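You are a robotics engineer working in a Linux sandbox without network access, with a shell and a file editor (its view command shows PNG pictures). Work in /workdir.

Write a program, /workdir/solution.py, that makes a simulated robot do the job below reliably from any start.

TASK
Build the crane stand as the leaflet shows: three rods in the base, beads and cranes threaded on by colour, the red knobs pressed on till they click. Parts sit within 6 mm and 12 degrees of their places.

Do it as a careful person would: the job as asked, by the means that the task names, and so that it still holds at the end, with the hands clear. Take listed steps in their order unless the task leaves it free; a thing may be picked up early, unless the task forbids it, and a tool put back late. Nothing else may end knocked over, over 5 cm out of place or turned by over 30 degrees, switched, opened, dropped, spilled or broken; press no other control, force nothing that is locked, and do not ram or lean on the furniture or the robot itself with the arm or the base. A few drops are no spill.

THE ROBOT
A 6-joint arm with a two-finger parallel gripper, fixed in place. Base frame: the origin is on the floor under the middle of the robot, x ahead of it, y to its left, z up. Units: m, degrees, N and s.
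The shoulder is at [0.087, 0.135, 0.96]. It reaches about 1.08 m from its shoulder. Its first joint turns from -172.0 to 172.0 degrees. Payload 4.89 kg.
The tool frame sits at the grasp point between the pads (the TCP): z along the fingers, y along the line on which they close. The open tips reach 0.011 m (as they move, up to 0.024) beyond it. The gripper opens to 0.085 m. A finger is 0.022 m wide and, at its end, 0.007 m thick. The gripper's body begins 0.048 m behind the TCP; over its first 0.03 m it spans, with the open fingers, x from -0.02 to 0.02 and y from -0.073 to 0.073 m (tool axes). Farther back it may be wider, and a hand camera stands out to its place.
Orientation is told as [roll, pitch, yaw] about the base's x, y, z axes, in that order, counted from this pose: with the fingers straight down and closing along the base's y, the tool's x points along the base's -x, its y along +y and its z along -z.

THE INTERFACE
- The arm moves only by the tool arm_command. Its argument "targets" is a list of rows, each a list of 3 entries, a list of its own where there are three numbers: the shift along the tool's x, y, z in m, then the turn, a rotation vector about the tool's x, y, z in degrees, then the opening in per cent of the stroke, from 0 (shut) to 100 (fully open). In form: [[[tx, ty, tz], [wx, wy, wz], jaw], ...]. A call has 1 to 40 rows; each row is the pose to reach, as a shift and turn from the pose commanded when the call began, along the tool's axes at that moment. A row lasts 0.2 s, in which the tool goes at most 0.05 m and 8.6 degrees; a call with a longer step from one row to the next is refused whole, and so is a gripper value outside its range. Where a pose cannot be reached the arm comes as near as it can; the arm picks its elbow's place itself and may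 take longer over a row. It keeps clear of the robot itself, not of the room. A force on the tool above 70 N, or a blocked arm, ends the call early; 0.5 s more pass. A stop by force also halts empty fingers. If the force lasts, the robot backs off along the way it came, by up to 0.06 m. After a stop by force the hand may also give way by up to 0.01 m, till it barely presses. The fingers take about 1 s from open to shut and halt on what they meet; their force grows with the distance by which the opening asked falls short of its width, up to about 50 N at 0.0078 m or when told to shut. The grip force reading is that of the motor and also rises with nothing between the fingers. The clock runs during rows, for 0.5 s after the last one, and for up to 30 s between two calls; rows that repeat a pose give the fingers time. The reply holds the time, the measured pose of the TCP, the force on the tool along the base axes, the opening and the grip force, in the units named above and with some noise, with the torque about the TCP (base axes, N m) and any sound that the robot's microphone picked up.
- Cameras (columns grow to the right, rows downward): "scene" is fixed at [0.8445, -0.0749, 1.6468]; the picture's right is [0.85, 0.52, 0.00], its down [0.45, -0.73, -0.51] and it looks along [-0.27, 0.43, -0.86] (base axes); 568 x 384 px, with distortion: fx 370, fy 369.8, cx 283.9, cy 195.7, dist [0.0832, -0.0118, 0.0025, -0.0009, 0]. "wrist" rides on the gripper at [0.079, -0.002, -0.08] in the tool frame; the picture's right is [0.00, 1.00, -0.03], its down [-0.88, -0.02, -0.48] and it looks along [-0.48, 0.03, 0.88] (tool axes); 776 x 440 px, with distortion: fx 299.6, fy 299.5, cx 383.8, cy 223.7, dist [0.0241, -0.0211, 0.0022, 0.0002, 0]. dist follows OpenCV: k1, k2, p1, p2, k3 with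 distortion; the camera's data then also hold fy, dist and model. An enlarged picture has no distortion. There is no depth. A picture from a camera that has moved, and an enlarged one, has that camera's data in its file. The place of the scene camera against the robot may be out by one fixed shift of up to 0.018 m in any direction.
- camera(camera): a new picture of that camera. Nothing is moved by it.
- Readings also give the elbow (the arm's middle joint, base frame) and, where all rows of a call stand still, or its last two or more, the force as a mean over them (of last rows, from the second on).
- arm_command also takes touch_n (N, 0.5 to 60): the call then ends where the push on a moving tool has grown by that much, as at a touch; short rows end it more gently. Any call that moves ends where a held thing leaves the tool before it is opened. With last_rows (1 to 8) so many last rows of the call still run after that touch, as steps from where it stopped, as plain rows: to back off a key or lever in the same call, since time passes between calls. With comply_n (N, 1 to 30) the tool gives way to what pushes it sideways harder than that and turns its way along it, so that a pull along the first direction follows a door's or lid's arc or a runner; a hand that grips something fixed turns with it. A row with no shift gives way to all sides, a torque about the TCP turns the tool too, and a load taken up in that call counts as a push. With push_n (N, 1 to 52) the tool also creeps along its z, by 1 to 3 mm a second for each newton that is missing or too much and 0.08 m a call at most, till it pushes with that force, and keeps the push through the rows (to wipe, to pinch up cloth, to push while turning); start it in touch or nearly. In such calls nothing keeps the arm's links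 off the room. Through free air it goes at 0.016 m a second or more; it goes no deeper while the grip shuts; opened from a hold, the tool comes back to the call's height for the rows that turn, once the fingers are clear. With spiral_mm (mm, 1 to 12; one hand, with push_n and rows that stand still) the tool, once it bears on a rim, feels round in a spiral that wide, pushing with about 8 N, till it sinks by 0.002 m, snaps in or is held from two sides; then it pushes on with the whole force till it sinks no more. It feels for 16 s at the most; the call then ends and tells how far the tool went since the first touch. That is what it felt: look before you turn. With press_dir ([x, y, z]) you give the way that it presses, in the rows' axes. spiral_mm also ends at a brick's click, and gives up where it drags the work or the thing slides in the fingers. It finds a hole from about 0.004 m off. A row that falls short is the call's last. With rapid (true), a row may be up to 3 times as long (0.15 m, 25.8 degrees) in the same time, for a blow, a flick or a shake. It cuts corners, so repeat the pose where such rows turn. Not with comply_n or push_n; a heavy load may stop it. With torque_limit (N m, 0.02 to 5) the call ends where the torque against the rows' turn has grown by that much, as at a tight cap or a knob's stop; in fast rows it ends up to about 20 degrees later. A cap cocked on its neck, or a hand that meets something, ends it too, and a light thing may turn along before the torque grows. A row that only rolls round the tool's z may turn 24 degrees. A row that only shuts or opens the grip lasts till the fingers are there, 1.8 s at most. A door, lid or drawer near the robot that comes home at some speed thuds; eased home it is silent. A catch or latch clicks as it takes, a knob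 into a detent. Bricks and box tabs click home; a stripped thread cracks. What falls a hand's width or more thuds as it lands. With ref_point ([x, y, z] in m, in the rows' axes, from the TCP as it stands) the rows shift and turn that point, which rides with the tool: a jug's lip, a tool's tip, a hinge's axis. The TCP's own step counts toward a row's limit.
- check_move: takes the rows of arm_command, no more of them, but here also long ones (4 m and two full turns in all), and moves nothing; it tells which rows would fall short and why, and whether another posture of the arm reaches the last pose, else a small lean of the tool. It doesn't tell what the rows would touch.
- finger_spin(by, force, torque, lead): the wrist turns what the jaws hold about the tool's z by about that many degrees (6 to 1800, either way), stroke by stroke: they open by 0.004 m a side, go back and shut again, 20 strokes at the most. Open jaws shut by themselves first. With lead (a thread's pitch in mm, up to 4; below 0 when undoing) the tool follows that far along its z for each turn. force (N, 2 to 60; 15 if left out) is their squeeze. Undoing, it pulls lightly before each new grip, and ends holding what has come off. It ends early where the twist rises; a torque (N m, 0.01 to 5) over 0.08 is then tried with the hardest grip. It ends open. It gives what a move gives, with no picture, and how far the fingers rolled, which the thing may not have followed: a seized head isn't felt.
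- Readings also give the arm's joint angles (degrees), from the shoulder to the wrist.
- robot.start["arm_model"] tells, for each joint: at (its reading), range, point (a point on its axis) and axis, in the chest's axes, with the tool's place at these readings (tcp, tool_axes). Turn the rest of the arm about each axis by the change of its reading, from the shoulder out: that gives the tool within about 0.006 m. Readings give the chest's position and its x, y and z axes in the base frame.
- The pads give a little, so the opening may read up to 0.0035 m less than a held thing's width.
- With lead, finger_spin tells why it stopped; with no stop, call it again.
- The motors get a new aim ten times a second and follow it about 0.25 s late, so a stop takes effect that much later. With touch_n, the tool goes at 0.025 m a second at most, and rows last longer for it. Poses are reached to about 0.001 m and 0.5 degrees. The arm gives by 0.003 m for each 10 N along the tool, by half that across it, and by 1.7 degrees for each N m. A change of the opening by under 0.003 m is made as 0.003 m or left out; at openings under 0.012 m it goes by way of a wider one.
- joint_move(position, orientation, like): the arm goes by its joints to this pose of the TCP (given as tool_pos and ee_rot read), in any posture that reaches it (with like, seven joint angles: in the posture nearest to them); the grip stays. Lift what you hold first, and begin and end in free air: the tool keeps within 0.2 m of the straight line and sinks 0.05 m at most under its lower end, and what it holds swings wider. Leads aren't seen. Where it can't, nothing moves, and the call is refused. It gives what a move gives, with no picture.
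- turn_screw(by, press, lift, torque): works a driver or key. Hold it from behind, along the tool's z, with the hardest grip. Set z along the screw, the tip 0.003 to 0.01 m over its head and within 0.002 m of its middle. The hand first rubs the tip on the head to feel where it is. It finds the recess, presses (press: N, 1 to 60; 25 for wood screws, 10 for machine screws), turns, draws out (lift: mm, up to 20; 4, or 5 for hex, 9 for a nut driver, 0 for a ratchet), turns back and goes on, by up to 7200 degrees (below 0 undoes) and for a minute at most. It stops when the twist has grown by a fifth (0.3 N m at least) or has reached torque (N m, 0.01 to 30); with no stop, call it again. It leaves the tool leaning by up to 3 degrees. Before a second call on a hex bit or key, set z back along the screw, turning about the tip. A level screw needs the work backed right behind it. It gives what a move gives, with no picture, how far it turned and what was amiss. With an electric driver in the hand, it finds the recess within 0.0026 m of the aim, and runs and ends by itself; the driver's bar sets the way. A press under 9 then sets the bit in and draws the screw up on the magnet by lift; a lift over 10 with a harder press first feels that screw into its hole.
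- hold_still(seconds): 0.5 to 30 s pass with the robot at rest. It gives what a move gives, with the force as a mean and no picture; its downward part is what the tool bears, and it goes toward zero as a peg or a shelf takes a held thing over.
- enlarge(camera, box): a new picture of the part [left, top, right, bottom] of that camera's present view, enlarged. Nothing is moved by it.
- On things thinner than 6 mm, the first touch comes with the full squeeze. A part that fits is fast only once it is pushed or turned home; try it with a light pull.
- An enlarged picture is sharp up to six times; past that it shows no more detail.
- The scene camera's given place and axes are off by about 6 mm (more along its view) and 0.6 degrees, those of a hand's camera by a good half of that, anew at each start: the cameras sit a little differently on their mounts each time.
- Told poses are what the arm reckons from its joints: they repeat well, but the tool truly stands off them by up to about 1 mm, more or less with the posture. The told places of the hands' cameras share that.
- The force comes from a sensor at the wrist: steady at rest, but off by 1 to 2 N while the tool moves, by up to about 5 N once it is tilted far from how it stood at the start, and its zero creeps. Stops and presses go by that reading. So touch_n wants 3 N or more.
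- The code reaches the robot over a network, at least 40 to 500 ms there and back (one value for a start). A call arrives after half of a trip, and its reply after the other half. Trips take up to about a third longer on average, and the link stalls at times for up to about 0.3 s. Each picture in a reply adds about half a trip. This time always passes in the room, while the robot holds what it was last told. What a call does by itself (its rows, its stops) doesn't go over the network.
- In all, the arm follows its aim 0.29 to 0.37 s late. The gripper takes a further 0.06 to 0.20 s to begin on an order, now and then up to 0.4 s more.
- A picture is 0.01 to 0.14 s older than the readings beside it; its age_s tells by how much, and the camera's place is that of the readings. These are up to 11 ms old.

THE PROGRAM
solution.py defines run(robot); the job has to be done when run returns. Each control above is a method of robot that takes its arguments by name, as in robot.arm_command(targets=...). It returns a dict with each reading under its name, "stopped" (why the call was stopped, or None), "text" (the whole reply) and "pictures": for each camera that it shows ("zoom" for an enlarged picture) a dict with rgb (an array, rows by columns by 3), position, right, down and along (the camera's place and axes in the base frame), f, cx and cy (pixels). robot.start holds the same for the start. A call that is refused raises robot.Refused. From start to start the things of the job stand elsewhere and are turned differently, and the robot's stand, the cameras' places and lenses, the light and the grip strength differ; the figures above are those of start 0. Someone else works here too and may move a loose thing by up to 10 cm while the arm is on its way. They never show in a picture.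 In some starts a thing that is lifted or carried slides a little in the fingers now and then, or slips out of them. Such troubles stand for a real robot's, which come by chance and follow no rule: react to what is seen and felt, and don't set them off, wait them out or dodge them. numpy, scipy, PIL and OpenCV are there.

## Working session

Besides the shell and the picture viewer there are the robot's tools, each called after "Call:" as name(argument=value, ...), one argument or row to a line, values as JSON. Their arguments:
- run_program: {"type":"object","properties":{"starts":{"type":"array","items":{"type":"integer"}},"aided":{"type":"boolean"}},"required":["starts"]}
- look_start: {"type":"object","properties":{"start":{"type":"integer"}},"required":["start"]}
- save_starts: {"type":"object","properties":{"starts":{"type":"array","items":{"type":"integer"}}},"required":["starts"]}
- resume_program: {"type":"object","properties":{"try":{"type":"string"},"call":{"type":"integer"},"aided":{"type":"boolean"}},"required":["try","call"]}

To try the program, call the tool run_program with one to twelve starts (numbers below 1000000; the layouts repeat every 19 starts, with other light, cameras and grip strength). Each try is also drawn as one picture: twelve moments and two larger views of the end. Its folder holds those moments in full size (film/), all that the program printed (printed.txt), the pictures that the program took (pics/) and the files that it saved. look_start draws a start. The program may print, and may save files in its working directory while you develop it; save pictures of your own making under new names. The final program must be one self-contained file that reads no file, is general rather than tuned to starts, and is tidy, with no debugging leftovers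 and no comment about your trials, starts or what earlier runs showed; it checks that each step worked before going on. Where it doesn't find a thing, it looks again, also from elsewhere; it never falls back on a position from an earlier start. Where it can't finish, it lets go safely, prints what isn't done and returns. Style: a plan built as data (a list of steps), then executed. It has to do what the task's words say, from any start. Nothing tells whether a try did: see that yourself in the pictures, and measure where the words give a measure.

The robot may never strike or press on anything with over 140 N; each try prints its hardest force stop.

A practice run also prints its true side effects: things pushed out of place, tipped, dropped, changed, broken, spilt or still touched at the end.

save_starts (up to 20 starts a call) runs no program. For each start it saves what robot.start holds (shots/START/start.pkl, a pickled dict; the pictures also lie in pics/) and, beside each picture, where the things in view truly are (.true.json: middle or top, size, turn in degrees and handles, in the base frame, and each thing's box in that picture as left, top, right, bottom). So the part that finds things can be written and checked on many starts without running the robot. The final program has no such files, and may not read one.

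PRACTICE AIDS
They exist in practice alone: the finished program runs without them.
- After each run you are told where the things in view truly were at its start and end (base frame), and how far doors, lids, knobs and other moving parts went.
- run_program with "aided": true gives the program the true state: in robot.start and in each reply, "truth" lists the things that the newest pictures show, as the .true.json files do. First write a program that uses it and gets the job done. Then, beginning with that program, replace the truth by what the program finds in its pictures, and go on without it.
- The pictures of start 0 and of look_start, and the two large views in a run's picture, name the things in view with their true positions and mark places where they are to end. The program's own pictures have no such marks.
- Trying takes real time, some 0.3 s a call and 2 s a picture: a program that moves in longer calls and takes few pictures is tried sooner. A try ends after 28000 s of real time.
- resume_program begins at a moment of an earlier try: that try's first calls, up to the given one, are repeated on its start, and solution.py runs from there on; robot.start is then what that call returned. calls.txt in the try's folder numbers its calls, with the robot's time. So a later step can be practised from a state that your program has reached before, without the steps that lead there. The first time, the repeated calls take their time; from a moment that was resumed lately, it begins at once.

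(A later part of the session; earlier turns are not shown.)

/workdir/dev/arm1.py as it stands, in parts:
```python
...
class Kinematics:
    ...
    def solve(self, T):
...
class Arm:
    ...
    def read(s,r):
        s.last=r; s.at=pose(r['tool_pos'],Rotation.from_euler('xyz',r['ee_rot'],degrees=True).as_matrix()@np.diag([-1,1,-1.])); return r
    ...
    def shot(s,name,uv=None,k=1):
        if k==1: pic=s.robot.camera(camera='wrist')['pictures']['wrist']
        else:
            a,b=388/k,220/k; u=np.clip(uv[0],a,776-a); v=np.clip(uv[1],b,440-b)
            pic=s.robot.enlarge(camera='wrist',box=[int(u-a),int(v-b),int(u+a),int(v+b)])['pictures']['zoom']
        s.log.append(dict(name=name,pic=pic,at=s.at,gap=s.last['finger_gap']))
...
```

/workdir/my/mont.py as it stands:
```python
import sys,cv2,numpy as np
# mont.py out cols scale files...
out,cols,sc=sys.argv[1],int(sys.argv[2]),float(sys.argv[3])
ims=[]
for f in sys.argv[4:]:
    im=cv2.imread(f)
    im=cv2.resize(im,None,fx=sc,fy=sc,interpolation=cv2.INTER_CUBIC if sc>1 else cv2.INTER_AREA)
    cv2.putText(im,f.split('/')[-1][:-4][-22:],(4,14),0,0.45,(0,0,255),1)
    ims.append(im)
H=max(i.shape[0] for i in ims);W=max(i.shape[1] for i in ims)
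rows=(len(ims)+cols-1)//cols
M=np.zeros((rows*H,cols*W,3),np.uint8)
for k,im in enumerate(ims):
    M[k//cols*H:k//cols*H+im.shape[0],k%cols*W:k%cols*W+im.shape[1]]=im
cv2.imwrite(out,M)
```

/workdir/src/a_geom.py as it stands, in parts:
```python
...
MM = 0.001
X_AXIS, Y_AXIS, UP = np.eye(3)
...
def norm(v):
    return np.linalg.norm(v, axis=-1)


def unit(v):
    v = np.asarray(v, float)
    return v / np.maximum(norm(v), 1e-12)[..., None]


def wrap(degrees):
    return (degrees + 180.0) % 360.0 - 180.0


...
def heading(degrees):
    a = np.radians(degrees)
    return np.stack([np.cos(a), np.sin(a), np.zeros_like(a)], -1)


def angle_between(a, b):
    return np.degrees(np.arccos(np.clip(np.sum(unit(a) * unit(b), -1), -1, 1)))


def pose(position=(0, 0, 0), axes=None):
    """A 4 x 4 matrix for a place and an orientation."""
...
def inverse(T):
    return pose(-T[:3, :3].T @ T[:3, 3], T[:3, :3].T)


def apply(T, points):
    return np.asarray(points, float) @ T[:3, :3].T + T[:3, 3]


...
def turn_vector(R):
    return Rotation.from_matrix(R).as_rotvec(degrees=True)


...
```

Call:
run_program(
  starts=[0,2,4,6,7,9,12,16],
  aided=true,
)

```text
start 0: the program ran to its end; ended at 28 s after 25 calls; force stops 0; side effects: none; picture: runs/011_start0/film.png
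truly, at the start (base frame, m): slate crane base middle [0.603, 0.394, 0.754], turned -49.0 degrees; brass rod middle [0.834, 0.298, 0.822], turned -14.0 degrees; white paper bead middle [0.732, 0.181, 0.761], turned -123.0 degrees; small red crane middle [0.491, 0.753, 0.764], turned -126.0 degrees; white paper bead middle [0.725, 0.106, 0.761], turned 120.0 degrees; small purple crane middle [0.431, 0.646, 0.772], turned 47.0 degrees; brass rod middle [0.88, 0.265, 0.822], turned 66.0 degrees; white paper bead middle [0.799, 0.14, 0.761], turned -20.0 degrees; small yellow crane middle [0.362, 0.571, 0.772], turned 47.0 degrees; white paper bead middle [0.785, 0.221, 0.761], turned 8.0 degrees; small orange crane middle [0.292, 0.496, 0.772], turned 47.0 degrees; brass rod middle [0.93, 0.249, 0.822], turned 76.0 degrees; white paper bead middle [0.815, 0.105, 0.761], turned -147.0 degrees; small blue crane middle [0.274, 0.652, 0.772], turned 47.0 degrees; white paper bead middle [0.898, 0.152, 0.761], turned -79.0 degrees; small green crane middle [0.204, 0.577, 0.772], turned 47.0 degrees
truly, at the end (base frame, m): slate crane base middle [0.603, 0.394, 0.754], turned -49.0 degrees; brass rod middle [0.834, 0.298, 0.822], turned -14.0 degrees; white paper bead middle [0.732, 0.181, 0.761], turned -123.0 degrees; small red crane middle [0.491, 0.753, 0.764], turned -126.0 degrees; white paper bead middle [0.725, 0.106, 0.761], turned 120.0 degrees; small purple crane middle [0.431, 0.646, 0.772], turned 47.0 degrees; brass rod middle [0.88, 0.265, 0.822], turned 66.0 degrees; white paper bead middle [0.799, 0.14, 0.761], turned -20.0 degrees; small yellow crane middle [0.362, 0.571, 0.772], turned 47.0 degrees; white paper bead middle [0.785, 0.221, 0.761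], turned 8.0 degrees; small orange crane middle [0.292, 0.496, 0.772], turned 47.0 degrees; brass rod middle [0.93, 0.249, 0.822], turned 76.0 degrees; white paper bead middle [0.815, 0.105, 0.761], turned -147.0 degrees; small blue crane middle [0.274, 0.652, 0.772], turned 47.0 degrees; white paper bead middle [0.898, 0.152, 0.761], turned -79.0 degrees; small green crane middle [0.204, 0.577, 0.772], turned 47.0 degrees

start 2: the program ran to its end; ended at 33 s after 25 calls; force stops 0; side effects: none; picture: runs/011_start2/film.png
truly, at the start (base frame, m): slate crane base middle [0.595, 0.422, 0.762], turned 63.0 degrees; brass rod middle [0.848, 0.279, 0.825], turned -81.0 degrees; white paper bead middle [0.698, 0.135, 0.768], turned 47.0 degrees; small red crane middle [0.42, 0.721, 0.779], turned 44.0 degrees; white paper bead middle [0.779, 0.302, 0.761], turned -150.0 degrees; small purple crane middle [0.497, 0.64, 0.779], turned 44.0 degrees; brass rod middle [0.877, 0.215, 0.825], turned -51.0 degrees; white paper bead middle [0.763, 0.088, 0.768], turned -158.0 degrees; small yellow crane middle [0.428, 0.574, 0.779], turned 44.0 degrees; white paper bead middle [0.824, 0.143, 0.768], turned -85.0 degrees; small orange crane middle [0.359, 0.509, 0.779], turned 44.0 degrees; brass rod middle [0.947, 0.18, 0.825], turned 164.0 degrees; white paper bead middle [0.778, 0.065, 0.768], turned 6.0 degrees; small blue crane middle [0.351, 0.655, 0.779], turned 44.0 degrees; white paper bead middle [0.711, 0.096, 0.768], turned 19.0 degrees; small green crane middle [0.187, 0.622, 0.772], turned 104.0 degrees
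truly, at the end (base frame, m): slate crane base middle [0.595, 0.422, 0.762], turned 63.0 degrees; brass rod middle [0.848, 0.279, 0.825], turned -81.0 degrees; white paper bead middle [0.698, 0.135, 0.768], turned 47.0 degrees; small red crane middle [0.42, 0.721, 0.779], turned 44.0 degrees; white paper bead middle [0.779, 0.302, 0.761], turned -150.0 degrees; small purple crane middle [0.497, 0.64, 0.779], turned 44.0 degrees; brass rod middle [0.877, 0.215, 0.825], turned -51.0 degrees; white paper bead middle [0.763, 0.088, 0.768], turned -158.0 degrees; small yellow crane middle [0.428, 0.574, 0.779], turned 44.0 degrees; white paper bead middle [0.824, 0.143, 0.768], turned -85.0 degrees; small orange crane middle [0.359, 0.509, 0.779], turned 44.0 degrees; brass rod middle [0.947, 0.18, 0.825], turned 164.0 degrees; white paper bead middle [0.778, 0.065, 0.768], turned 6.0 degrees; white paper bead middle [0.711, 0.096, 0.768], turned 19.0 degrees; red end knob middle [0.643, 0.165, 0.759], turned -47.0 degrees; red end knob middle [0.894, 0.166, 0.766], turned 74.0 degrees

start 4: the program ran to its end; ended at 27 s after 25 calls; force stops 0; side effects: none; picture: runs/011_start4/film.png
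truly, at the start (base frame, m): slate crane base middle [0.24, 0.646, 0.764], turned 54.0 degrees; brass rod middle [0.524, 0.763, 0.83], turned -84.0 degrees; white paper bead middle [0.461, 0.56, 0.77], turned 24.0 degrees; small red crane middle [-0.086, 0.769, 0.782], turned 85.0 degrees; white paper bead middle [0.488, 0.674, 0.77], turned -41.0 degrees; small purple crane middle [0.03, 0.758, 0.782], turned 85.0 degrees; brass rod middle [0.578, 0.743, 0.83], turned -144.0 degrees; white paper bead middle [0.571, 0.596, 0.77], turned -154.0 degrees; small yellow crane middle [0.021, 0.659, 0.782], turned 85.0 degrees; white paper bead middle [0.544, 0.602, 0.77], turned 81.0 degrees; small blue crane middle [-0.096, 0.67, 0.782], turned 85.0 degrees; brass rod middle [0.63, 0.706, 0.83], turned -90.0 degrees; white paper bead middle [0.519, 0.536, 0.77], turned -148.0 degrees; small green crane middle [-0.192, 0.531, 0.776], turned 122.0 degrees; white paper bead middle [0.646, 0.59, 0.77], turned -26.0 degrees; small orange crane middle [0.011, 0.56, 0.782], turned 85.0 degrees
truly, at the end (base frame, m): slate crane base middle [0.24, 0.646, 0.764], turned 54.0 degrees; brass rod middle [0.524, 0.763, 0.83], turned -84.0 degrees; white paper bead middle [0.461, 0.56, 0.77], turned 24.0 degrees; small red crane middle [-0.086, 0.769, 0.782], turned 85.0 degrees; white paper bead middle [0.488, 0.674, 0.77], turned -41.0 degrees; small purple crane middle [0.03, 0.758, 0.782], turned 85.0 degrees; brass rod middle [0.578, 0.743, 0.83], turned -144.0 degrees; white paper bead middle [0.571, 0.596, 0.77], turned -154.0 degrees; small yellow crane middle [0.021, 0.659, 0.782], turned 85.0 degrees; white paper bead middle [0.544, 0.602, 0.77], turned 81.0 degrees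; small blue crane middle [-0.096, 0.67, 0.782], turned 85.0 degrees; brass rod middle [0.63, 0.706, 0.83], turned -90.0 degrees; white paper bead middle [0.519, 0.536, 0.77], turned -148.0 degrees; small green crane middle [-0.192, 0.531, 0.776], turned 122.0 degrees; white paper bead middle [0.646, 0.59, 0.77], turned -26.0 degrees; small orange crane middle [0.011, 0.56, 0.782], turned 85.0 degrees

start 6: the program ran to its end; ended at 29 s after 25 calls; force stops 0; side effects: none; picture: runs/011_start6/film.png
truly, at the start (base frame, m): slate crane base middle [0.616, 0.486, 0.761], turned -23.0 degrees; brass rod middle [0.886, 0.489, 0.828], turned -7.0 degrees; white paper bead middle [0.856, 0.193, 0.768], turned -177.0 degrees; small red crane middle [0.527, 0.858, 0.771], turned 117.0 degrees; white paper bead middle [0.808, 0.409, 0.768], turned 87.0 degrees; small blue crane middle [0.329, 0.759, 0.779], turned 49.0 degrees; brass rod middle [0.925, 0.417, 0.828], turned 109.0 degrees; white paper bead middle [0.845, 0.315, 0.768], turned 27.0 degrees; small yellow crane middle [0.42, 0.681, 0.779], turned 49.0 degrees; white paper bead middle [0.865, 0.384, 0.768], turned 67.0 degrees; small orange crane middle [0.354, 0.604, 0.779], turned 49.0 degrees; brass rod middle [0.949, 0.413, 0.828], turned 84.0 degrees; white paper bead middle [0.939, 0.263, 0.768], turned 22.0 degrees; small purple crane middle [0.486, 0.758, 0.779], turned 49.0 degrees; white paper bead middle [0.813, 0.214, 0.768], turned -113.0 degrees; small green crane middle [0.205, 0.707, 0.779], turned -63.0 degrees
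truly, at the end (base frame, m): slate crane base middle [0.616, 0.486, 0.761], turned -23.0 degrees; brass rod middle [0.886, 0.489, 0.828], turned -7.0 degrees; white paper bead middle [0.856, 0.193, 0.768], turned -177.0 degrees; small red crane middle [0.527, 0.858, 0.771], turned 117.0 degrees; white paper bead middle [0.808, 0.409, 0.768], turned 87.0 degrees; small blue crane middle [0.329, 0.759, 0.779], turned 49.0 degrees; brass rod middle [0.925, 0.417, 0.828], turned 109.0 degrees; white paper bead middle [0.845, 0.315, 0.768], turned 27.0 degrees; small yellow crane middle [0.42, 0.681, 0.779], turned 49.0 degrees; white paper bead middle [0.865, 0.384, 0.768], turned 67.0 degrees; small orange crane middle [0.354, 0.604, 0.779], turned 49.0 degrees; brass rod middle [0.949, 0.413, 0.828], turned 84.0 degrees; white paper bead middle [0.939, 0.263, 0.768], turned 22.0 degrees; small purple crane middle [0.486, 0.758, 0.779], turned 49.0 degrees; white paper bead middle [0.813, 0.214, 0.768], turned -113.0 degrees; small green crane middle [0.205, 0.707, 0.779], turned -63.0 degrees

start 7: the program ran to its end; ended at 37 s after 25 calls; force stops 0; side effects: none; picture: runs/011_start7/film.png
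truly, at the start (base frame, m): slate crane base middle [0.521, 0.347, 0.748], turned -135.0 degrees; brass rod middle [0.839, 0.204, 0.814], turned 60.0 degrees; white paper bead middle [0.672, 0.143, 0.747], turned 89.0 degrees; small red crane middle [0.455, 0.74, 0.758], turned -179.0 degrees; white paper bead middle [0.746, -0.037, 0.755], turned 53.0 degrees; small blue crane middle [0.325, 0.581, 0.766], turned 45.0 degrees; brass rod middle [0.852, 0.174, 0.814], turned -116.0 degrees; white paper bead middle [0.757, 0.038, 0.755], turned 176.0 degrees; small yellow crane middle [0.406, 0.498, 0.766], turned 45.0 degrees; white paper bead middle [0.812, 0.127, 0.755], turned -26.0 degrees; small orange crane middle [0.336, 0.429, 0.766], turned 45.0 degrees; brass rod middle [0.904, 0.172, 0.814], turned -45.0 degrees; white paper bead middle [0.89, 0.06, 0.755], turned 9.0 degrees; small purple crane middle [0.477, 0.568, 0.766], turned 45.0 degrees; white paper bead middle [0.887, 0.097, 0.755], turned 21.0 degrees; small green crane middle [0.255, 0.512, 0.766], turned 45.0 degrees
truly, at the end (base frame, m): slate crane base middle [0.521, 0.347, 0.748], turned -135.0 degrees; brass rod middle [0.839, 0.204, 0.814], turned 60.0 degrees; white paper bead middle [0.672, 0.143, 0.747], turned 89.0 degrees; small red crane middle [0.455, 0.74, 0.758], turned -179.0 degrees; white paper bead middle [0.746, -0.037, 0.755], turned 53.0 degrees; small blue crane middle [0.325, 0.581, 0.766], turned 45.0 degrees; brass rod middle [0.852, 0.174, 0.814], turned -116.0 degrees; white paper bead middle [0.757, 0.038, 0.755], turned 176.0 degrees; small yellow crane middle [0.406, 0.498, 0.766], turned 45.0 degrees; white paper bead middle [0.812, 0.127, 0.755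], turned -26.0 degrees; small orange crane middle [0.336, 0.429, 0.766], turned 45.0 degrees; brass rod middle [0.904, 0.172, 0.814], turned -45.0 degrees; white paper bead middle [0.89, 0.06, 0.755], turned 9.0 degrees; small purple crane middle [0.477, 0.568, 0.766], turned 45.0 degrees; white paper bead middle [0.887, 0.097, 0.755], turned 21.0 degrees; small green crane middle [0.255, 0.512, 0.766], turned 45.0 degrees

start 9: the program ran to its end; ended at 32 s after 25 calls; force stops 0; side effects: none; picture: runs/011_start9/film.png
truly, at the start (base frame, m): slate crane base middle [0.644, 0.416, 0.745], turned -169.0 degrees; brass rod middle [0.891, 0.308, 0.811], turned 21.0 degrees; white paper bead middle [0.762, 0.191, 0.752], turned 69.0 degrees; small red crane middle [0.46, 0.769, 0.763], turned 35.0 degrees; white paper bead middle [0.835, 0.29, 0.752], turned -39.0 degrees; small blue crane middle [0.379, 0.712, 0.763], turned 35.0 degrees; brass rod middle [0.941, 0.286, 0.811], turned 172.0 degrees; white paper bead middle [0.824, 0.05, 0.752], turned -109.0 degrees; small yellow crane middle [0.445, 0.616, 0.763], turned 35.0 degrees; white paper bead middle [0.885, 0.278, 0.752], turned -29.0 degrees; small orange crane middle [0.363, 0.56, 0.763], turned 35.0 degrees; brass rod middle [0.991, 0.215, 0.811], turned 92.0 degrees; white paper bead middle [0.874, 0.068, 0.752], turned 154.0 degrees; small green crane middle [0.297, 0.656, 0.763], turned 35.0 degrees; white paper bead middle [0.915, 0.199, 0.752], turned 132.0 degrees; small purple crane middle [0.527, 0.673, 0.763], turned 35.0 degrees
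truly, at the end (base frame, m): slate crane base middle [0.644, 0.416, 0.745], turned -169.0 degrees; brass rod middle [0.891, 0.308, 0.811], turned 21.0 degrees; white paper bead middle [0.762, 0.191, 0.752], turned 69.0 degrees; small red crane middle [0.46, 0.769, 0.763], turned 35.0 degrees; white paper bead middle [0.835, 0.29, 0.752], turned -39.0 degrees; small blue crane middle [0.379, 0.712, 0.763], turned 35.0 degrees; brass rod middle [0.941, 0.286, 0.811], turned 172.0 degrees; white paper bead middle [0.824, 0.05, 0.752], turned -109.0 degrees; small yellow crane middle [0.445, 0.616, 0.763], turned 35.0 degrees; white paper bead middle [0.885, 0.278, 0.752], turned -29.0 degrees; small orange crane middle [0.363, 0.56, 0.763], turned 35.0 degrees; brass rod middle [0.991, 0.215, 0.811], turned 92.0 degrees; white paper bead middle [0.874, 0.068, 0.752], turned 154.0 degrees; small green crane middle [0.297, 0.656, 0.763], turned 35.0 degrees; white paper bead middle [0.915, 0.199, 0.752], turned 132.0 degrees; small purple crane middle [0.527, 0.673, 0.763], turned 35.0 degrees

start 12: the program ran to its end; ended at 36 s after 25 calls; force stops 0; side effects: none; picture: runs/011_start12/film.png
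truly, at the start (base frame, m): slate crane base middle [0.595, 0.427, 0.761], turned -85.0 degrees; brass rod middle [0.869, 0.307, 0.829], turned -115.0 degrees; white paper bead middle [0.678, 0.212, 0.768], turned 37.0 degrees; small red crane middle [0.466, 0.849, 0.771], turned -93.0 degrees; white paper bead middle [0.822, 0.264, 0.768], turned 157.0 degrees; small blue crane middle [0.324, 0.694, 0.779], turned 45.0 degrees; brass rod middle [0.895, 0.276, 0.829], turned 109.0 degrees; white paper bead middle [0.752, 0.178, 0.768], turned 155.0 degrees; small yellow crane middle [0.408, 0.609, 0.779], turned 45.0 degrees; white paper bead middle [0.784, 0.207, 0.768], turned -130.0 degrees; small orange crane middle [0.336, 0.537, 0.779], turned 45.0 degrees; brass rod middle [0.924, 0.215, 0.829], turned 178.0 degrees; white paper bead middle [0.786, 0.11, 0.768], turned 136.0 degrees; small purple crane middle [0.48, 0.681, 0.779], turned 45.0 degrees; white paper bead middle [0.711, 0.11, 0.768], turned -21.0 degrees; small green crane middle [0.167, 0.675, 0.771], turned -153.0 degrees
truly, at the end (base frame, m): slate crane base middle [0.595, 0.427, 0.761], turned -85.0 degrees; brass rod middle [0.869, 0.307, 0.829], turned -115.0 degrees; white paper bead middle [0.678, 0.212, 0.768], turned 37.0 degrees; small red crane middle [0.466, 0.849, 0.771], turned -93.0 degrees; white paper bead middle [0.822, 0.264, 0.768], turned 157.0 degrees; small blue crane middle [0.324, 0.694, 0.779], turned 45.0 degrees; brass rod middle [0.895, 0.276, 0.829], turned 109.0 degrees; white paper bead middle [0.752, 0.178, 0.768], turned 155.0 degrees; small yellow crane middle [0.408, 0.609, 0.779], turned 45.0 degrees; white paper bead middle [0.784, 0.207, 0.768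], turned -130.0 degrees; small orange crane middle [0.336, 0.537, 0.779], turned 45.0 degrees; brass rod middle [0.924, 0.215, 0.829], turned 178.0 degrees; white paper bead middle [0.786, 0.11, 0.768], turned 136.0 degrees; small purple crane middle [0.48, 0.681, 0.779], turned 45.0 degrees; white paper bead middle [0.711, 0.11, 0.768], turned -21.0 degrees; small green crane middle [0.167, 0.675, 0.771], turned -153.0 degrees

start 16: the program ran to its end; ended at 34 s after 25 calls; force stops 0; side effects: none; picture: runs/011_start16/film.png
truly, at the start (base frame, m): slate crane base middle [0.596, 0.529, 0.748], turned 49.0 degrees; brass rod middle [0.896, 0.333, 0.811], turned 0.0 degrees; white paper bead middle [0.727, 0.208, 0.755], turned 152.0 degrees; small red crane middle [0.562, 0.838, 0.758], turned 124.0 degrees; white paper bead middle [0.815, 0.359, 0.747], turned 95.0 degrees; small green crane middle [0.254, 0.701, 0.758], turned 146.0 degrees; brass rod middle [0.924, 0.323, 0.811], turned 54.0 degrees; white paper bead middle [0.773, 0.177, 0.755], turned -88.0 degrees; small yellow crane middle [0.473, 0.635, 0.765], turned 51.0 degrees; white paper bead middle [0.9, 0.249, 0.755], turned -155.0 degrees; small orange crane middle [0.413, 0.561, 0.765], turned 51.0 degrees; brass rod middle [0.984, 0.255, 0.811], turned -159.0 degrees; white paper bead middle [0.843, 0.128, 0.755], turned -88.0 degrees; small purple crane middle [0.532, 0.709, 0.765], turned 51.0 degrees; white paper bead middle [0.9, 0.147, 0.755], turned -22.0 degrees; small blue crane middle [0.324, 0.762, 0.76], turned -78.0 degrees
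truly, at the end (base frame, m): slate crane base middle [0.596, 0.529, 0.748], turned 49.0 degrees; brass rod middle [0.896, 0.333, 0.811], turned 0.0 degrees; white paper bead middle [0.727, 0.208, 0.755], turned 152.0 degrees; small red crane middle [0.562, 0.838, 0.758], turned 124.0 degrees; white paper bead middle [0.815, 0.359, 0.747], turned 95.0 degrees; small green crane middle [0.254, 0.701, 0.758], turned 146.0 degrees; brass rod middle [0.924, 0.323, 0.811], turned 54.0 degrees; white paper bead middle [0.773, 0.177, 0.755], turned -88.0 degrees; small yellow crane middle [0.473, 0.635, 0.765], turned 51.0 degrees; white paper bead middle [0.9, 0.249, 0.755], turned -155.0 degrees; small orange crane middle [0.413, 0.561, 0.765], turned 51.0 degrees; brass rod middle [0.984, 0.255, 0.811], turned -159.0 degrees; white paper bead middle [0.843, 0.128, 0.755], turned -88.0 degrees; small purple crane middle [0.532, 0.709, 0.765], turned 51.0 degrees; white paper bead middle [0.9, 0.147, 0.755], turned -22.0 degrees; small blue crane middle [0.324, 0.762, 0.76], turned -78.0 degrees
```

```bash
cd /workdir; ls runs
```

```text
002_start14
003_start14
004_start14
005_start14
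006_start14
007_start14
008_start14
010_start13
011_start0
011_start12
011_start16
011_start2
011_start4
011_start6
011_start7
011_start9
```

```bash
cd /workdir
python3 my/mont.py my/m.png 3 0.8 $(for s in 2 7 16; do ls runs/011_start$s/pics/*.png | sed -n '4p;9p;13p'; done)
```

```text
(no output)
```

View /workdir/my/m.png

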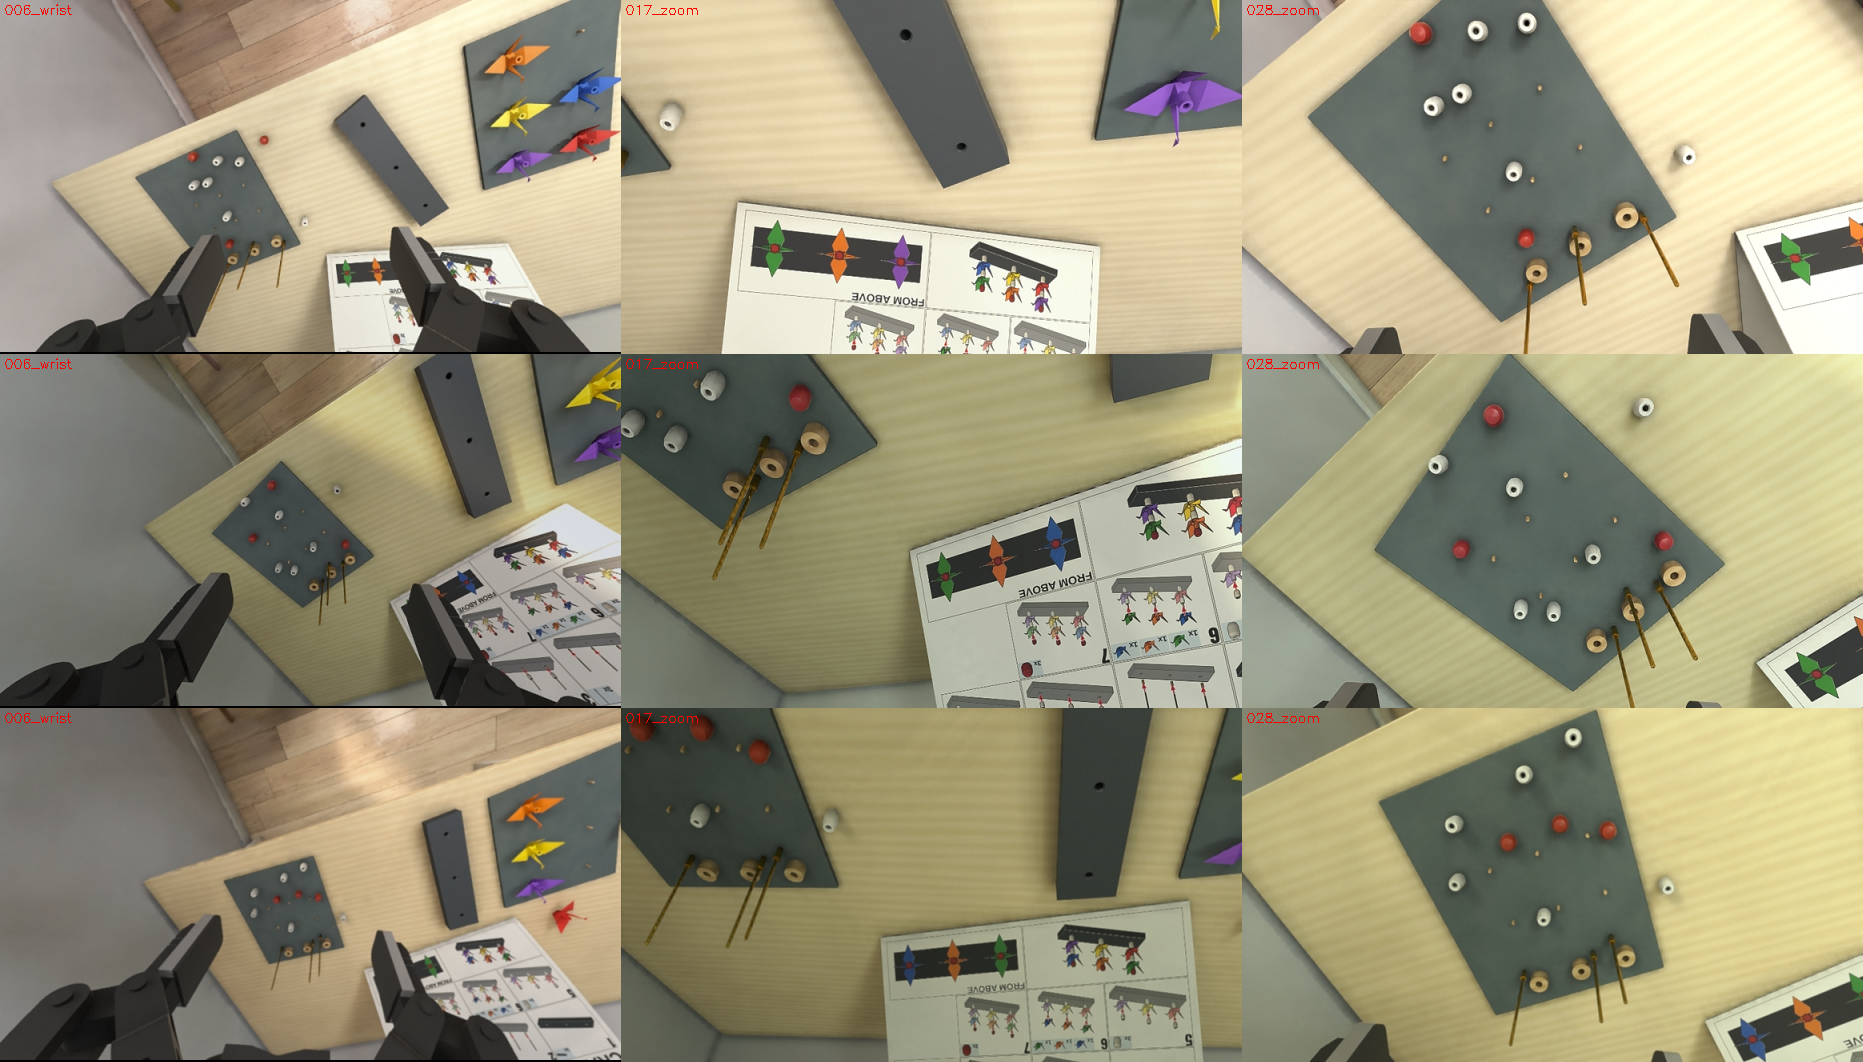

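```bash
cd /workdir; cat > src/b_shapes.py <<'EOF'
# ---------------------------------------------------------------- shapes
# Sizes are in mm at scale 1; the kit's true scale is measured on the base.

BASE_SIZE = (300.0, 70.3, 26.6)
HOLE_PITCH, HOLE_DEPTH = 111.8, 19.0
LENGTH = {"rod": 140.0, "bead": 24.7, "crane": 30.0, "knob": 19.7, "ring": 15.0}
GRIP_WIDTH = {"rod": 3.6, "bead": 15.0, "crane": 10.7, "knob": 17.0}
FOOT_LENGTH = 19.0
PROFILES = {
    "rod": [(0, 0), (3.0, 0), (3.8, 1), (3.8, FOOT_LENGTH), (1.8, FOOT_LENGTH),
            (1.8, 138.2), (0.9, 140), (0, 140)],
    "bead": [(2.4, 0.9), (3.3, 0), (6, 0), (7.5, 6.2), (7.5, 18.5), (6, 24.7),
             (3.3, 24.7), (2.4, 23.8), (2.4, 0.9)],
    "knob": [(0, 0), (6.4, 0), (8.5, 5), (8.5, 14.7), (6.4, 19.7), (0, 19.7)],
    "ring": [(4.2, 0), (12, 0), (12, 15), (5, 15), (4.2, 14), (4.2, 0)],
}
CRANE_HUES = {"red": 0.0, "orange": 26.0, "yellow": 52.0, "green": 120.0,
              "blue": 218.0, "purple": 276.0}
BRASS_HUE = 42.0


class Shape:
    """A triangle mesh that tells which of its edges a camera sees."""

    def __init__(self, triangles_mm, scale=1.0):
        corners = np.round(np.asarray(triangles_mm, float), 4)
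        area = norm(np.cross(corners[:, 1] - corners[:, 0], corners[:, 2] - corners[:, 0]))
        self.triangles = corners[area > 1e-6] * MM * scale
        self.vertices, index = np.unique(self.triangles.reshape(-1, 3), axis=0,
                                         return_inverse=True)
        flanks = {}
        for a, b, c in index.reshape(-1, 3).tolist():
            for i, j, k in ((a, b, c), (b, c, a), (c, a, b)):
                flanks.setdefault((min(i, j), max(i, j)), []).append(k)
        self.edges = self.vertices[[[i, j, k[0], k[-1]] for (i, j), k in flanks.items()]]
        a, b, c, d = self.edges.transpose(1, 0, 2)
        self.sharp = angle_between(np.cross(b - a, c - a), np.cross(d - a, b - a)) > 35

    def hides(self, eye, points, slack=0.4 * MM):
        """Which of the points lie behind the mesh as seen from the eye."""
        a, b, c = (self.triangles - eye).transpose(1, 0, 2)
        volume = np.sum(np.cross(a, b) * c, 1)
        rays = unit(points - eye)
        u, v, w = (rays @ (np.cross(p, q).T * np.sign(volume))
                   for p, q in ((a, b), (b, c), (c, a)))
        behind = (u + v + w) * (norm(points - eye) - slack)[:, None] > np.abs(volume)
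        return ((u >= 0) & (v >= 0) & (w >= 0) & behind).any(1)

    def outline(self, eye, count):
        """Points on the visible edges, the directions across them (into the
        shape), and whether each lies on the rim against the background."""
        a, b, c, d = (self.edges - eye).transpose(1, 0, 2)
        across = unit(np.cross(a, b))
        across *= np.where(np.sum(across * c, 1) < 0, -1, 1)[:, None]
        contour = np.sum(across * d, 1) > 0
        length = np.cumsum(norm(unit(a) - unit(b)) * (contour | self.sharp))
        marks = (np.arange(count) + 0.5) / count * length[-1]
        edge = np.searchsorted(length, marks)
        share = (length[edge] - marks) / np.diff(length, prepend=0)[edge]
        points = eye + a[edge] + share[:, None] * (b[edge] - a[edge])
        seen = ~self.hides(eye, points)
        points, across = points[seen], across[edge][seen]
        return points, across, ~self.hides(eye, points - 0.3 * MM * across, slack=-1.0)

    def surface(self, spacing):
        """Points spread over the mesh."""
        clouds = []
        for a, b, c in self.triangles:
            n = int(np.ceil(max(norm(b - a), norm(c - a), norm(c - b)) / spacing))
            u, v = np.mgrid[:n + 1, :n + 1].reshape(2, -1, 1) / n
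            clouds.append((a + u * (b - a) + v * (c - a))[(u + v)[:, 0] < 1.001])
        cloud = np.vstack([self.vertices] + clouds)
        return cloud[np.unique(np.round(cloud / spacing), axis=0, return_index=True)[1]]


def quad(a, b, c, d):
    return [[a, b, c], [a, c, d]]


def lathe(profile, centre=(0, 0, 0), sides=36):
    spokes = heading(np.arange(sides + 1) * 360 / sides)
    rings = [centre + r * spokes + z * UP for r, z in profile]
    return [t for low, high in zip(rings, rings[1:]) for k in range(sides)
            for t in quad(low[k], low[k + 1], high[k + 1], high[k])]


def cuboid(low, high):
    c = list(itertools.product(*zip(low, high)))
    faces = ((0, 1, 3, 2), (4, 5, 7, 6), (0, 1, 5, 4), (2, 3, 7, 6), (0, 2, 6, 4), (1, 3, 7, 5))
    return [t for face in faces for t in quad(*(c[k] for k in face))]


def crane_mesh():
    """Origin at the lower end of the tube, head toward +x."""
    mesh = lathe([(5.35, 13), (5.35, 30), (3.3, 30), (2.4, 29.1), (2.4, 13)], sides=24)
    for y in (1, -1):
        wing_tip = (0, 51.1 * y, 25.7)
        mesh.append([(-14.9, 17 * y, 18.6), (14.9, 17 * y, 18.6), wing_tip])
        mesh += quad((-10.6, 6.8 * y, 10.8), (10.6, 6.8 * y, 10.8),
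                     (14.9, 17 * y, 18.6), (-14.9, 17 * y, 18.6))
        mesh += quad((-10.6, 6.8 * y, 10.8), (10.6, 6.8 * y, 10.8),
                     (6.5, 6.8 * y, 0), (-6.5, 6.8 * y, 0))
        mesh.append([(-10.6, 6.8 * y, 10.8), (10.6, 6.8 * y, 10.8), (0, 0, 14)])
        for x, end in ((1, (30.5, 0, 38.8)), (-1, (-38.3, 0, 44.8))):
            root, flank = (10.6 * x, 6.8 * y, 10.8), (11.5 * x, 4.2 * y, 8.5)
            nape, knee, heel = (10.6 * x, 0, 13), (17.2 * x, 0, 5.1), (6.5 * x, 6.8 * y, 0)
            mesh += [[root, nape, (0, 0, 14)], [root, nape, flank], [root, flank, heel],
                     [heel, flank, knee], [nape, flank, end], [knee, flank, end]]
    return mesh + [[(30.5, 0, 38.8), (40.6, 0, 31.5), (28.5, 0, 34.5)]]


def base_mesh():
    """Origin in the middle of the top face, length along x."""
    length, width, height = BASE_SIZE
    return cuboid((-length / 2, -width / 2, -height), (length / 2, width / 2, 0))


def hole_mesh():
    return lathe([(5.35, 0), (4, -1.35), (4, -HOLE_DEPTH)])


def finger_reach(gap):
    """How far the fingertips stand out beyond the TCP at this opening (m)."""
    return 0.024 - 0.057 * (1 - np.sqrt(1 - (gap / 0.114 - 0.1045) ** 2))


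def finger_boxes(gap):
    """Boxes (mm, tool frame) round each pad, the finger's back and its links."""
    h, t = gap / 2 / MM, finger_reach(gap) / MM
    boxes = np.array([[(-11, h, t - 37.5), (11, h + 7.5, t)],
                      [(-8, h + 7, t - 42), (8, h + 16.5, t - 6)],
                      [(-20, h + 2, t - 60), (20, h + 34, t - 40)],
                      [(-20, min(h + 2, 14), -78), (20, 60 + 0.31 * h, t - 56)]])
    return np.concatenate([boxes, np.sort(boxes * (1, -1, 1), axis=1)])


def pad_mesh(inner, tip):
    """The grey sides of both pads, which the wrist camera faces."""
    return [t for y in (1, -1) for t in quad(
        (11, inner * y, tip), (11, (inner + PAD_SIDE[0]) * y, tip),
        (11, (inner + PAD_SIDE[0]) * y, tip - PAD_SIDE[1]), (11, inner * y, tip - PAD_SIDE[1]))]


PAD_SIDE = (6.35, 37.0)
PADS_SHUT, PADS_OPEN = (1.0, 23.2), (43.5, 10.2)


EOF
cat > src/c_vision.py <<'EOF'
# ---------------------------------------------------------------- pictures

class Picture:
    """A wrist picture without distortion, and where camera and hand stood."""

    def __init__(self, shot, camera, hand, gap):
        self.rgb, self.f = shot["rgb"], shot["f"]
        self.centre = np.array([shot["cx"], shot["cy"]])
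        if "dist" in shot:
            lens = np.array([[self.f, 0, shot["cx"]], [0, shot["fy"], shot["cy"]], [0, 0, 1]])
            square = lens.copy()
            square[1, 1] = self.f
            maps = cv2.initUndistortRectifyMap(lens, np.array(shot["dist"], float), None, square,
                                               self.rgb.shape[1::-1], cv2.CV_32FC1)
            self.rgb = cv2.remap(self.rgb, *maps, cv2.INTER_CUBIC, borderMode=cv2.BORDER_REPLICATE)
        self.size = np.array(self.rgb.shape[1::-1])
        self.camera, self.hand, self.gap = camera, hand, gap
        self.smooth = cv2.GaussianBlur(self.rgb.astype(np.float32), (0, 0), 1.0)
        self.fingers = Shape([t for low, high in finger_boxes(gap)
                              for t in cuboid(low - 0.3, high + 0.3)])

    @property
    def eye(self):
        return self.camera[:3, 3]

    def project(self, points):
        p = apply(inverse(self.camera), points)
        return self.centre + self.f * p[..., :2] / np.maximum(p[..., 2:], 1e-3)

    def rays(self, pixels):
        flat = (np.asarray(pixels, float) - self.centre) / self.f
        return unit(np.insert(flat, 2, 1, axis=-1)) @ self.camera[:3, :3].T

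    def on_level(self, pixels, height):
        rays = self.rays(pixels)
        return self.eye + rays * (height - self.eye[2]) / np.minimum(rays[..., 2:], -1e-3)

    def pixels_per_metre(self, point):
        return self.f / max(apply(inverse(self.camera), point)[2], 0.02)

    def frames(self, pixels, margin=2):
        return ((pixels >= margin) & (pixels < self.size - 1 - margin)).all(-1)

    def shows(self, points, margin=2):
        """Which points are in the picture and not behind a finger."""
        points = np.atleast_2d(points)
        return self.frames(self.project(points), margin) & ~self.fingers.hides(
            apply(inverse(self.hand), self.eye), apply(inverse(self.hand), points))

    def silhouette(self, shape, place):
        mask = np.zeros(self.rgb.shape[:2], np.uint8)
        for corners in np.clip(self.project(apply(place, shape.triangles)), -8000, 8000):
            cv2.fillConvexPoly(mask, np.round(corners).astype(np.int32), 1)
        return mask

    def clear(self):
        """1 where no finger is in the way."""
        return 1 - cv2.dilate(self.silhouette(self.fingers, self.hand), np.ones((7, 7)))

    def likeness(self, hue, spread=14.0):
        """How much each pixel looks like a strong colour of this hue, 0 to 1."""
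        h, s, v = cv2.split(cv2.cvtColor(self.smooth, cv2.COLOR_RGB2HSV))
        return (np.clip(2 - np.abs(wrap(h - hue)) / spread * 1.5, 0, 1)
                * np.clip((s - 0.38) / 0.2, 0, 1) * np.clip(v / 15 - 1, 0, 1)).astype(np.float32)


def sample(image, pixels):
    """The image's values at these (sub)pixels."""
    flat = np.asarray(pixels, np.float32).reshape(-1, 2)
    grid = np.resize(flat, (len(flat) // 1024 + 1, 1024, 2))
    values = cv2.remap(image, grid, None, cv2.INTER_LINEAR, borderMode=cv2.BORDER_REPLICATE)
    values = values.reshape((-1,) + image.shape[2:])[:len(flat)]
    return values.reshape(np.shape(pixels)[:-1] + image.shape[2:])


# ---------------------------------------------------------------- fitting shapes to pictures

@dataclass
class Fit:
    place: np.ndarray
    score: float
    scale: float = 1.0


class Match:
    """The edges of one shape, laid over one picture."""

    def __init__(self, shape, picture, hue=None, covered=None):
        self.shape, self.picture, self.covered = shape, picture, covered
        self.colour = None if hue is None else picture.likeness(hue, 20.0)
        self.points = self.pixels = self.normals = self.rim = None

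    def lay(self, place, count=260):
        picture = self.picture
        points, across, rim = self.shape.outline(
            apply(np.linalg.inv(place), picture.eye), count)
        world = apply(place, points)
        keep = self.visible(world)
        self.points, self.rim = points[keep], rim[keep]
        self.pixels = picture.project(world[keep])
        along = np.cross(across[keep] @ place[:3, :3].T, unit(world[keep] - picture.eye))
        self.normals = unit(picture.project(world[keep] + MM * along) - self.pixels) @ [[0, 1], [-1, 0]]

    def visible(self, points):
        keep = self.picture.shows(points)
        return keep & ~self.covered(self.picture, points) if self.covered else keep

    def strength(self, pixels):
        """Edge contrast at pixels (points by tries), raw and as a merit from 0 to 1."""
        normals, image = self.normals[:, None], self.picture.smooth
        tangents = normals[..., ::-1] * (1, -1)
        contrast = norm(sample(image, pixels + normals) - sample(image, pixels - normals))
        askew = norm(sample(image, pixels + tangents) - sample(image, pixels - tangents))
        clean = np.maximum(contrast - askew, 0)
        merit = clean / (clean + 10)
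        if self.colour is not None:
            rise = sample(self.colour, pixels + 3 * normals) - sample(self.colour, pixels - 4 * normals)
            merit *= np.where(self.rim[:, None], 0.45 + 0.55 * np.clip(2 * rise, -0.5, 1), 1)
        return contrast, merit

    def slide(self, reach):
        """The best shifts in the picture within reach pixels, with their merits."""
        steps = np.arange(-int(reach / 2), int(reach / 2) + 1) * 2.0
        shifts = np.stack(np.meshgrid(steps, steps), -1)
        merit = self.strength(self.pixels[:, None] + shifts.reshape(-1, 2))[1].mean(0)
        best = np.argmax(merit)
        return shifts.reshape(-1, 2)[best], merit[best]

    def snap(self, reach):
        """Each point's offset to the likeliest edge across it, and that edge's merit."""
        offsets = np.arange(-int(reach) - 1, int(reach) + 2)
        contrast, merit = self.strength(
            self.pixels[:, None] + offsets[:, None] * self.normals[:, None])
        left, mid, right = contrast[:, :-2], contrast[:, 1:-1], contrast[:, 2:]
        merit = merit[:, 1:-1] * ((mid >= left) & (mid > right))
        pick = (np.arange(len(merit)),
                np.argmax(merit * np.exp(-0.7 * (offsets[1:-1] / reach) ** 2), 1))
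        fraction = (right - left) / np.maximum(2 * (2 * mid - left - right), 1e-6)
        return offsets[1:-1][pick[1]] + np.clip(fraction[pick], -1, 1), merit[pick]


def refine(matches, guess, shift_sd, turn_sd, reaches=(10, 5, 3, 2), frame=None, scale_sd=0.0):
    """Moves a shape from a guessed place until its edges lie on the pictures' edges.

    shift_sd (m) and turn_sd (degrees) say how far off the guess may be along and
    about the axes of `frame`, which by default are the base's, at the shape's origin.
    """
    frame = pose(guess[:3, 3]) if frame is None else frame
    spread = np.r_[np.broadcast_to(shift_sd, 3), np.radians(np.broadcast_to(turn_sd, 3)), scale_sd]
    local, state = inverse(frame) @ guess, np.zeros(7)

    def moved():
        x = state * spread
        return pose(x[:3], Rotation.from_rotvec(x[3:6]).as_matrix() * (1 + x[6])) @ local

    for reach in reaches:
        planes = []
        for match in matches:
            match.lay(frame @ moved())
            if len(match.points) < 8:
                continue
            offset, merit = match.snap(reach)
            picture, found = match.picture, match.pixels + offset[:, None] * match.normals
            normal = unit(np.cross(picture.rays(found),
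                                   picture.rays(found + match.normals[:, ::-1] * (1, -1))))
            depth = apply(inverse(picture.camera) @ frame @ moved(), match.points)[:, 2:]
            normal = normal @ frame[:3, :3] * picture.f / depth
            planes.append((match.points, normal, normal @ apply(inverse(frame), picture.eye), merit))
        if not planes:
            return Fit(guess, 0.0)
        points, normal, level, merit = (np.concatenate(column) for column in zip(*planes))
        for softness in (reach, reach / 2, reach / 4, reach / 4):
            at = apply(moved(), points)
            miss, lever = np.sum(normal * at, 1) - level, at - (state * spread)[:3]
            slope = np.c_[normal, np.cross(lever, normal), np.sum(lever * normal, 1)] * spread
            weighted = slope.T * merit ** 2 / (1 + (miss / softness) ** 2) ** 2
            state -= np.linalg.solve(weighted @ slope + np.eye(7), weighted @ miss + state)
    place, scale = frame @ moved(), 1 + state[6] * scale_sd
    score = np.mean(np.minimum(2 * merit, 1) * (np.abs(miss) < 1.5))
    return Fit(pose(place[:3, 3], place[:3, :3] / scale), score, scale)


class PadMatch(Match):
    def visible(self, points):
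        return self.picture.frames(self.picture.project(points))


def fit_pads(open_picture, shut_picture):
    """Where the pads are seen, in pictures whose camera is given in the tool frame."""
    matches = [PadMatch(Shape(pad_mesh(*PADS_OPEN)), open_picture),
               PadMatch(Shape(pad_mesh(*PADS_SHUT)), shut_picture)]
    middle = np.array([0.011, 0, 0.005])
    sight, fits = middle - shut_picture.eye, []
    for stretch in np.linspace(0.92, 1.08, 5):
        guess = pose((stretch - 1) * sight)
        matches[1].lay(guess, 80)
        shift, _ = matches[1].slide(0.011 * shut_picture.pixels_per_metre(middle))
        ray = shut_picture.rays(shut_picture.project(middle) + shift)
        fits.append(refine(matches, pose(ray * norm(sight) * stretch - sight), 3 * MM, 0.4,
                           (10, 8, 5, 3, 2)))
    return max(fits, key=lambda fit: fit.score)


EOF
cat > my/common.py <<'EOF'
import glob,pickle,json,time,sys
_src=''.join(open(f).read() for f in sorted(glob.glob('/workdir/src/*.py')))
open('/tmp/allsrc.py','w').write(_src)
exec(compile(_src,'/tmp/allsrc.py','exec'))
np.set_printoptions(precision=2,suppress=True,linewidth=160)
def told(w): return pose(w['position'],Rotation.from_matrix(np.array([w['right'],w['down'],w['along']]).T).as_matrix())
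def load(run):
    D=pickle.load(open(run+'/log.pkl','rb')); L=D['log'] if isinstance(D,dict) else D
    L=[l for l in L if not l.get('scene')]
    for l in L:
        if 'at' not in l: l['at']=pose(l['p'],l['R'])
    Ms=np.array([inverse(l['at'])@told(l['pic']) for l in L])
    mount=pose(Ms[:,:3,3].mean(0),Rotation.from_matrix(Ms[:,:3,:3]).mean().as_matrix())
    return L,mount
def mk(l,mount,true):
    hand=told(l['pic'])@inverse(mount); return Picture(l['pic'],hand@true,hand,l['gap'])
def draw(m,place,im=None,col=(0,0,255),k=1):
    if im is None: im=cv2.resize(m.picture.rgb[:,:,::-1],None,fx=k,fy=k,interpolation=cv2.INTER_CUBIC)
    m.lay(place)
    for p,n,r in zip(m.pixels,m.normals,m.rim):
        cv2.circle(im,tuple(np.round(((p+.5)*k-.5)*16).astype(int)),12,col if r else (255,0,255),-1,cv2.LINE_AA,4)
    return im
def grid(ims,cols,out='/workdir/my/m.png',k=1):
    ims=[cv2.resize(i,None,fx=k,fy=k,interpolation=cv2.INTER_AREA) for i in ims]
    H=max(i.shape[0] for i in ims);W=max(i.shape[1] for i in ims)
    M=np.zeros(((len(ims)+cols-1)//cols*H,cols*W,3),np.uint8)
    for j,im in enumerate(ims): M[j//cols*H:j//cols*H+im.shape[0],j%cols*W:j%cols*W+im.shape[1]]=im if im.ndim==3 else im[...,None]
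    cv2.imwrite(out,M)
def truth(n): return json.load(open(f'/workdir/shots/{n%19}/pics/000_scene.true.json'))['things']
EOF
cat > my/t_pads.py <<'EOF'
from common import *
ims=[]
for run in sorted(glob.glob('/workdir/runs/01[01]_*')):
    L,mount=load(run); N={l['name']:l for l in L}
    P=[Picture(N[n]['pic'],mount,np.eye(4),N[n]['gap']) for n in('pads_open','pads_shut')]
    t=time.time(); f=fit_pads(*P)
    print(run[-10:],round(f.score,2),f.place[:3,3]*1000,turn_vector(f.place[:3,:3]),mount[:3,3]*1000,round(time.time()-t,1))
    ims+=[draw(PadMatch(Shape(pad_mesh(*g)),p),f.place) for g,p in zip((PADS_OPEN,PADS_SHUT),P)]
grid(ims[:6],2)
EOF
cd my; python3 t_pads.py
```

```text
10_start13 0.41 [-1.91  0.1   4.63] [ 0.29 -0.05  0.19] [ 79.56   1.55 -82.84] 0.7
011_start0 0.49 [ 7.27 -1.05 -3.31] [-0.12 -0.14  0.15] [ 79.18  -0.64 -78.97] 0.6
11_start12 0.53 [ 3.14  0.51 -4.75] [ 0.02 -0.2  -1.64] [ 81.29  -3.86 -84.81] 0.4
11_start16 0.43 [-2.59 -0.67  2.54] [-0.18  0.04 -1.45] [ 83.58   6.06 -79.38] 0.6
011_start2 0.45 [-1.62  0.09  6.68] [ 0.01  0.03 -0.26] [ 76.92   6.34 -82.07] 0.6
011_start4 0.5 [-2.27  1.71 -0.52] [ 0.04 -0.07 -0.07] [ 80.34   1.02 -84.46] 0.5
011_start6 0.48 [  1.94   1.19 -11.82] [-0.05  0.04 -0.26] [ 79.86   3.98 -81.45] 0.6
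011_start7 0.45 [  4.58   1.25 -10.18] [ 0.23 -0.19 -1.57] [ 82.1    6.39 -81.53] 0.5
011_start9 0.38 [1.37 0.69 3.75] [ 0.28 -0.06 -1.24] [ 75.32   3.23 -79.94] 0.5
```

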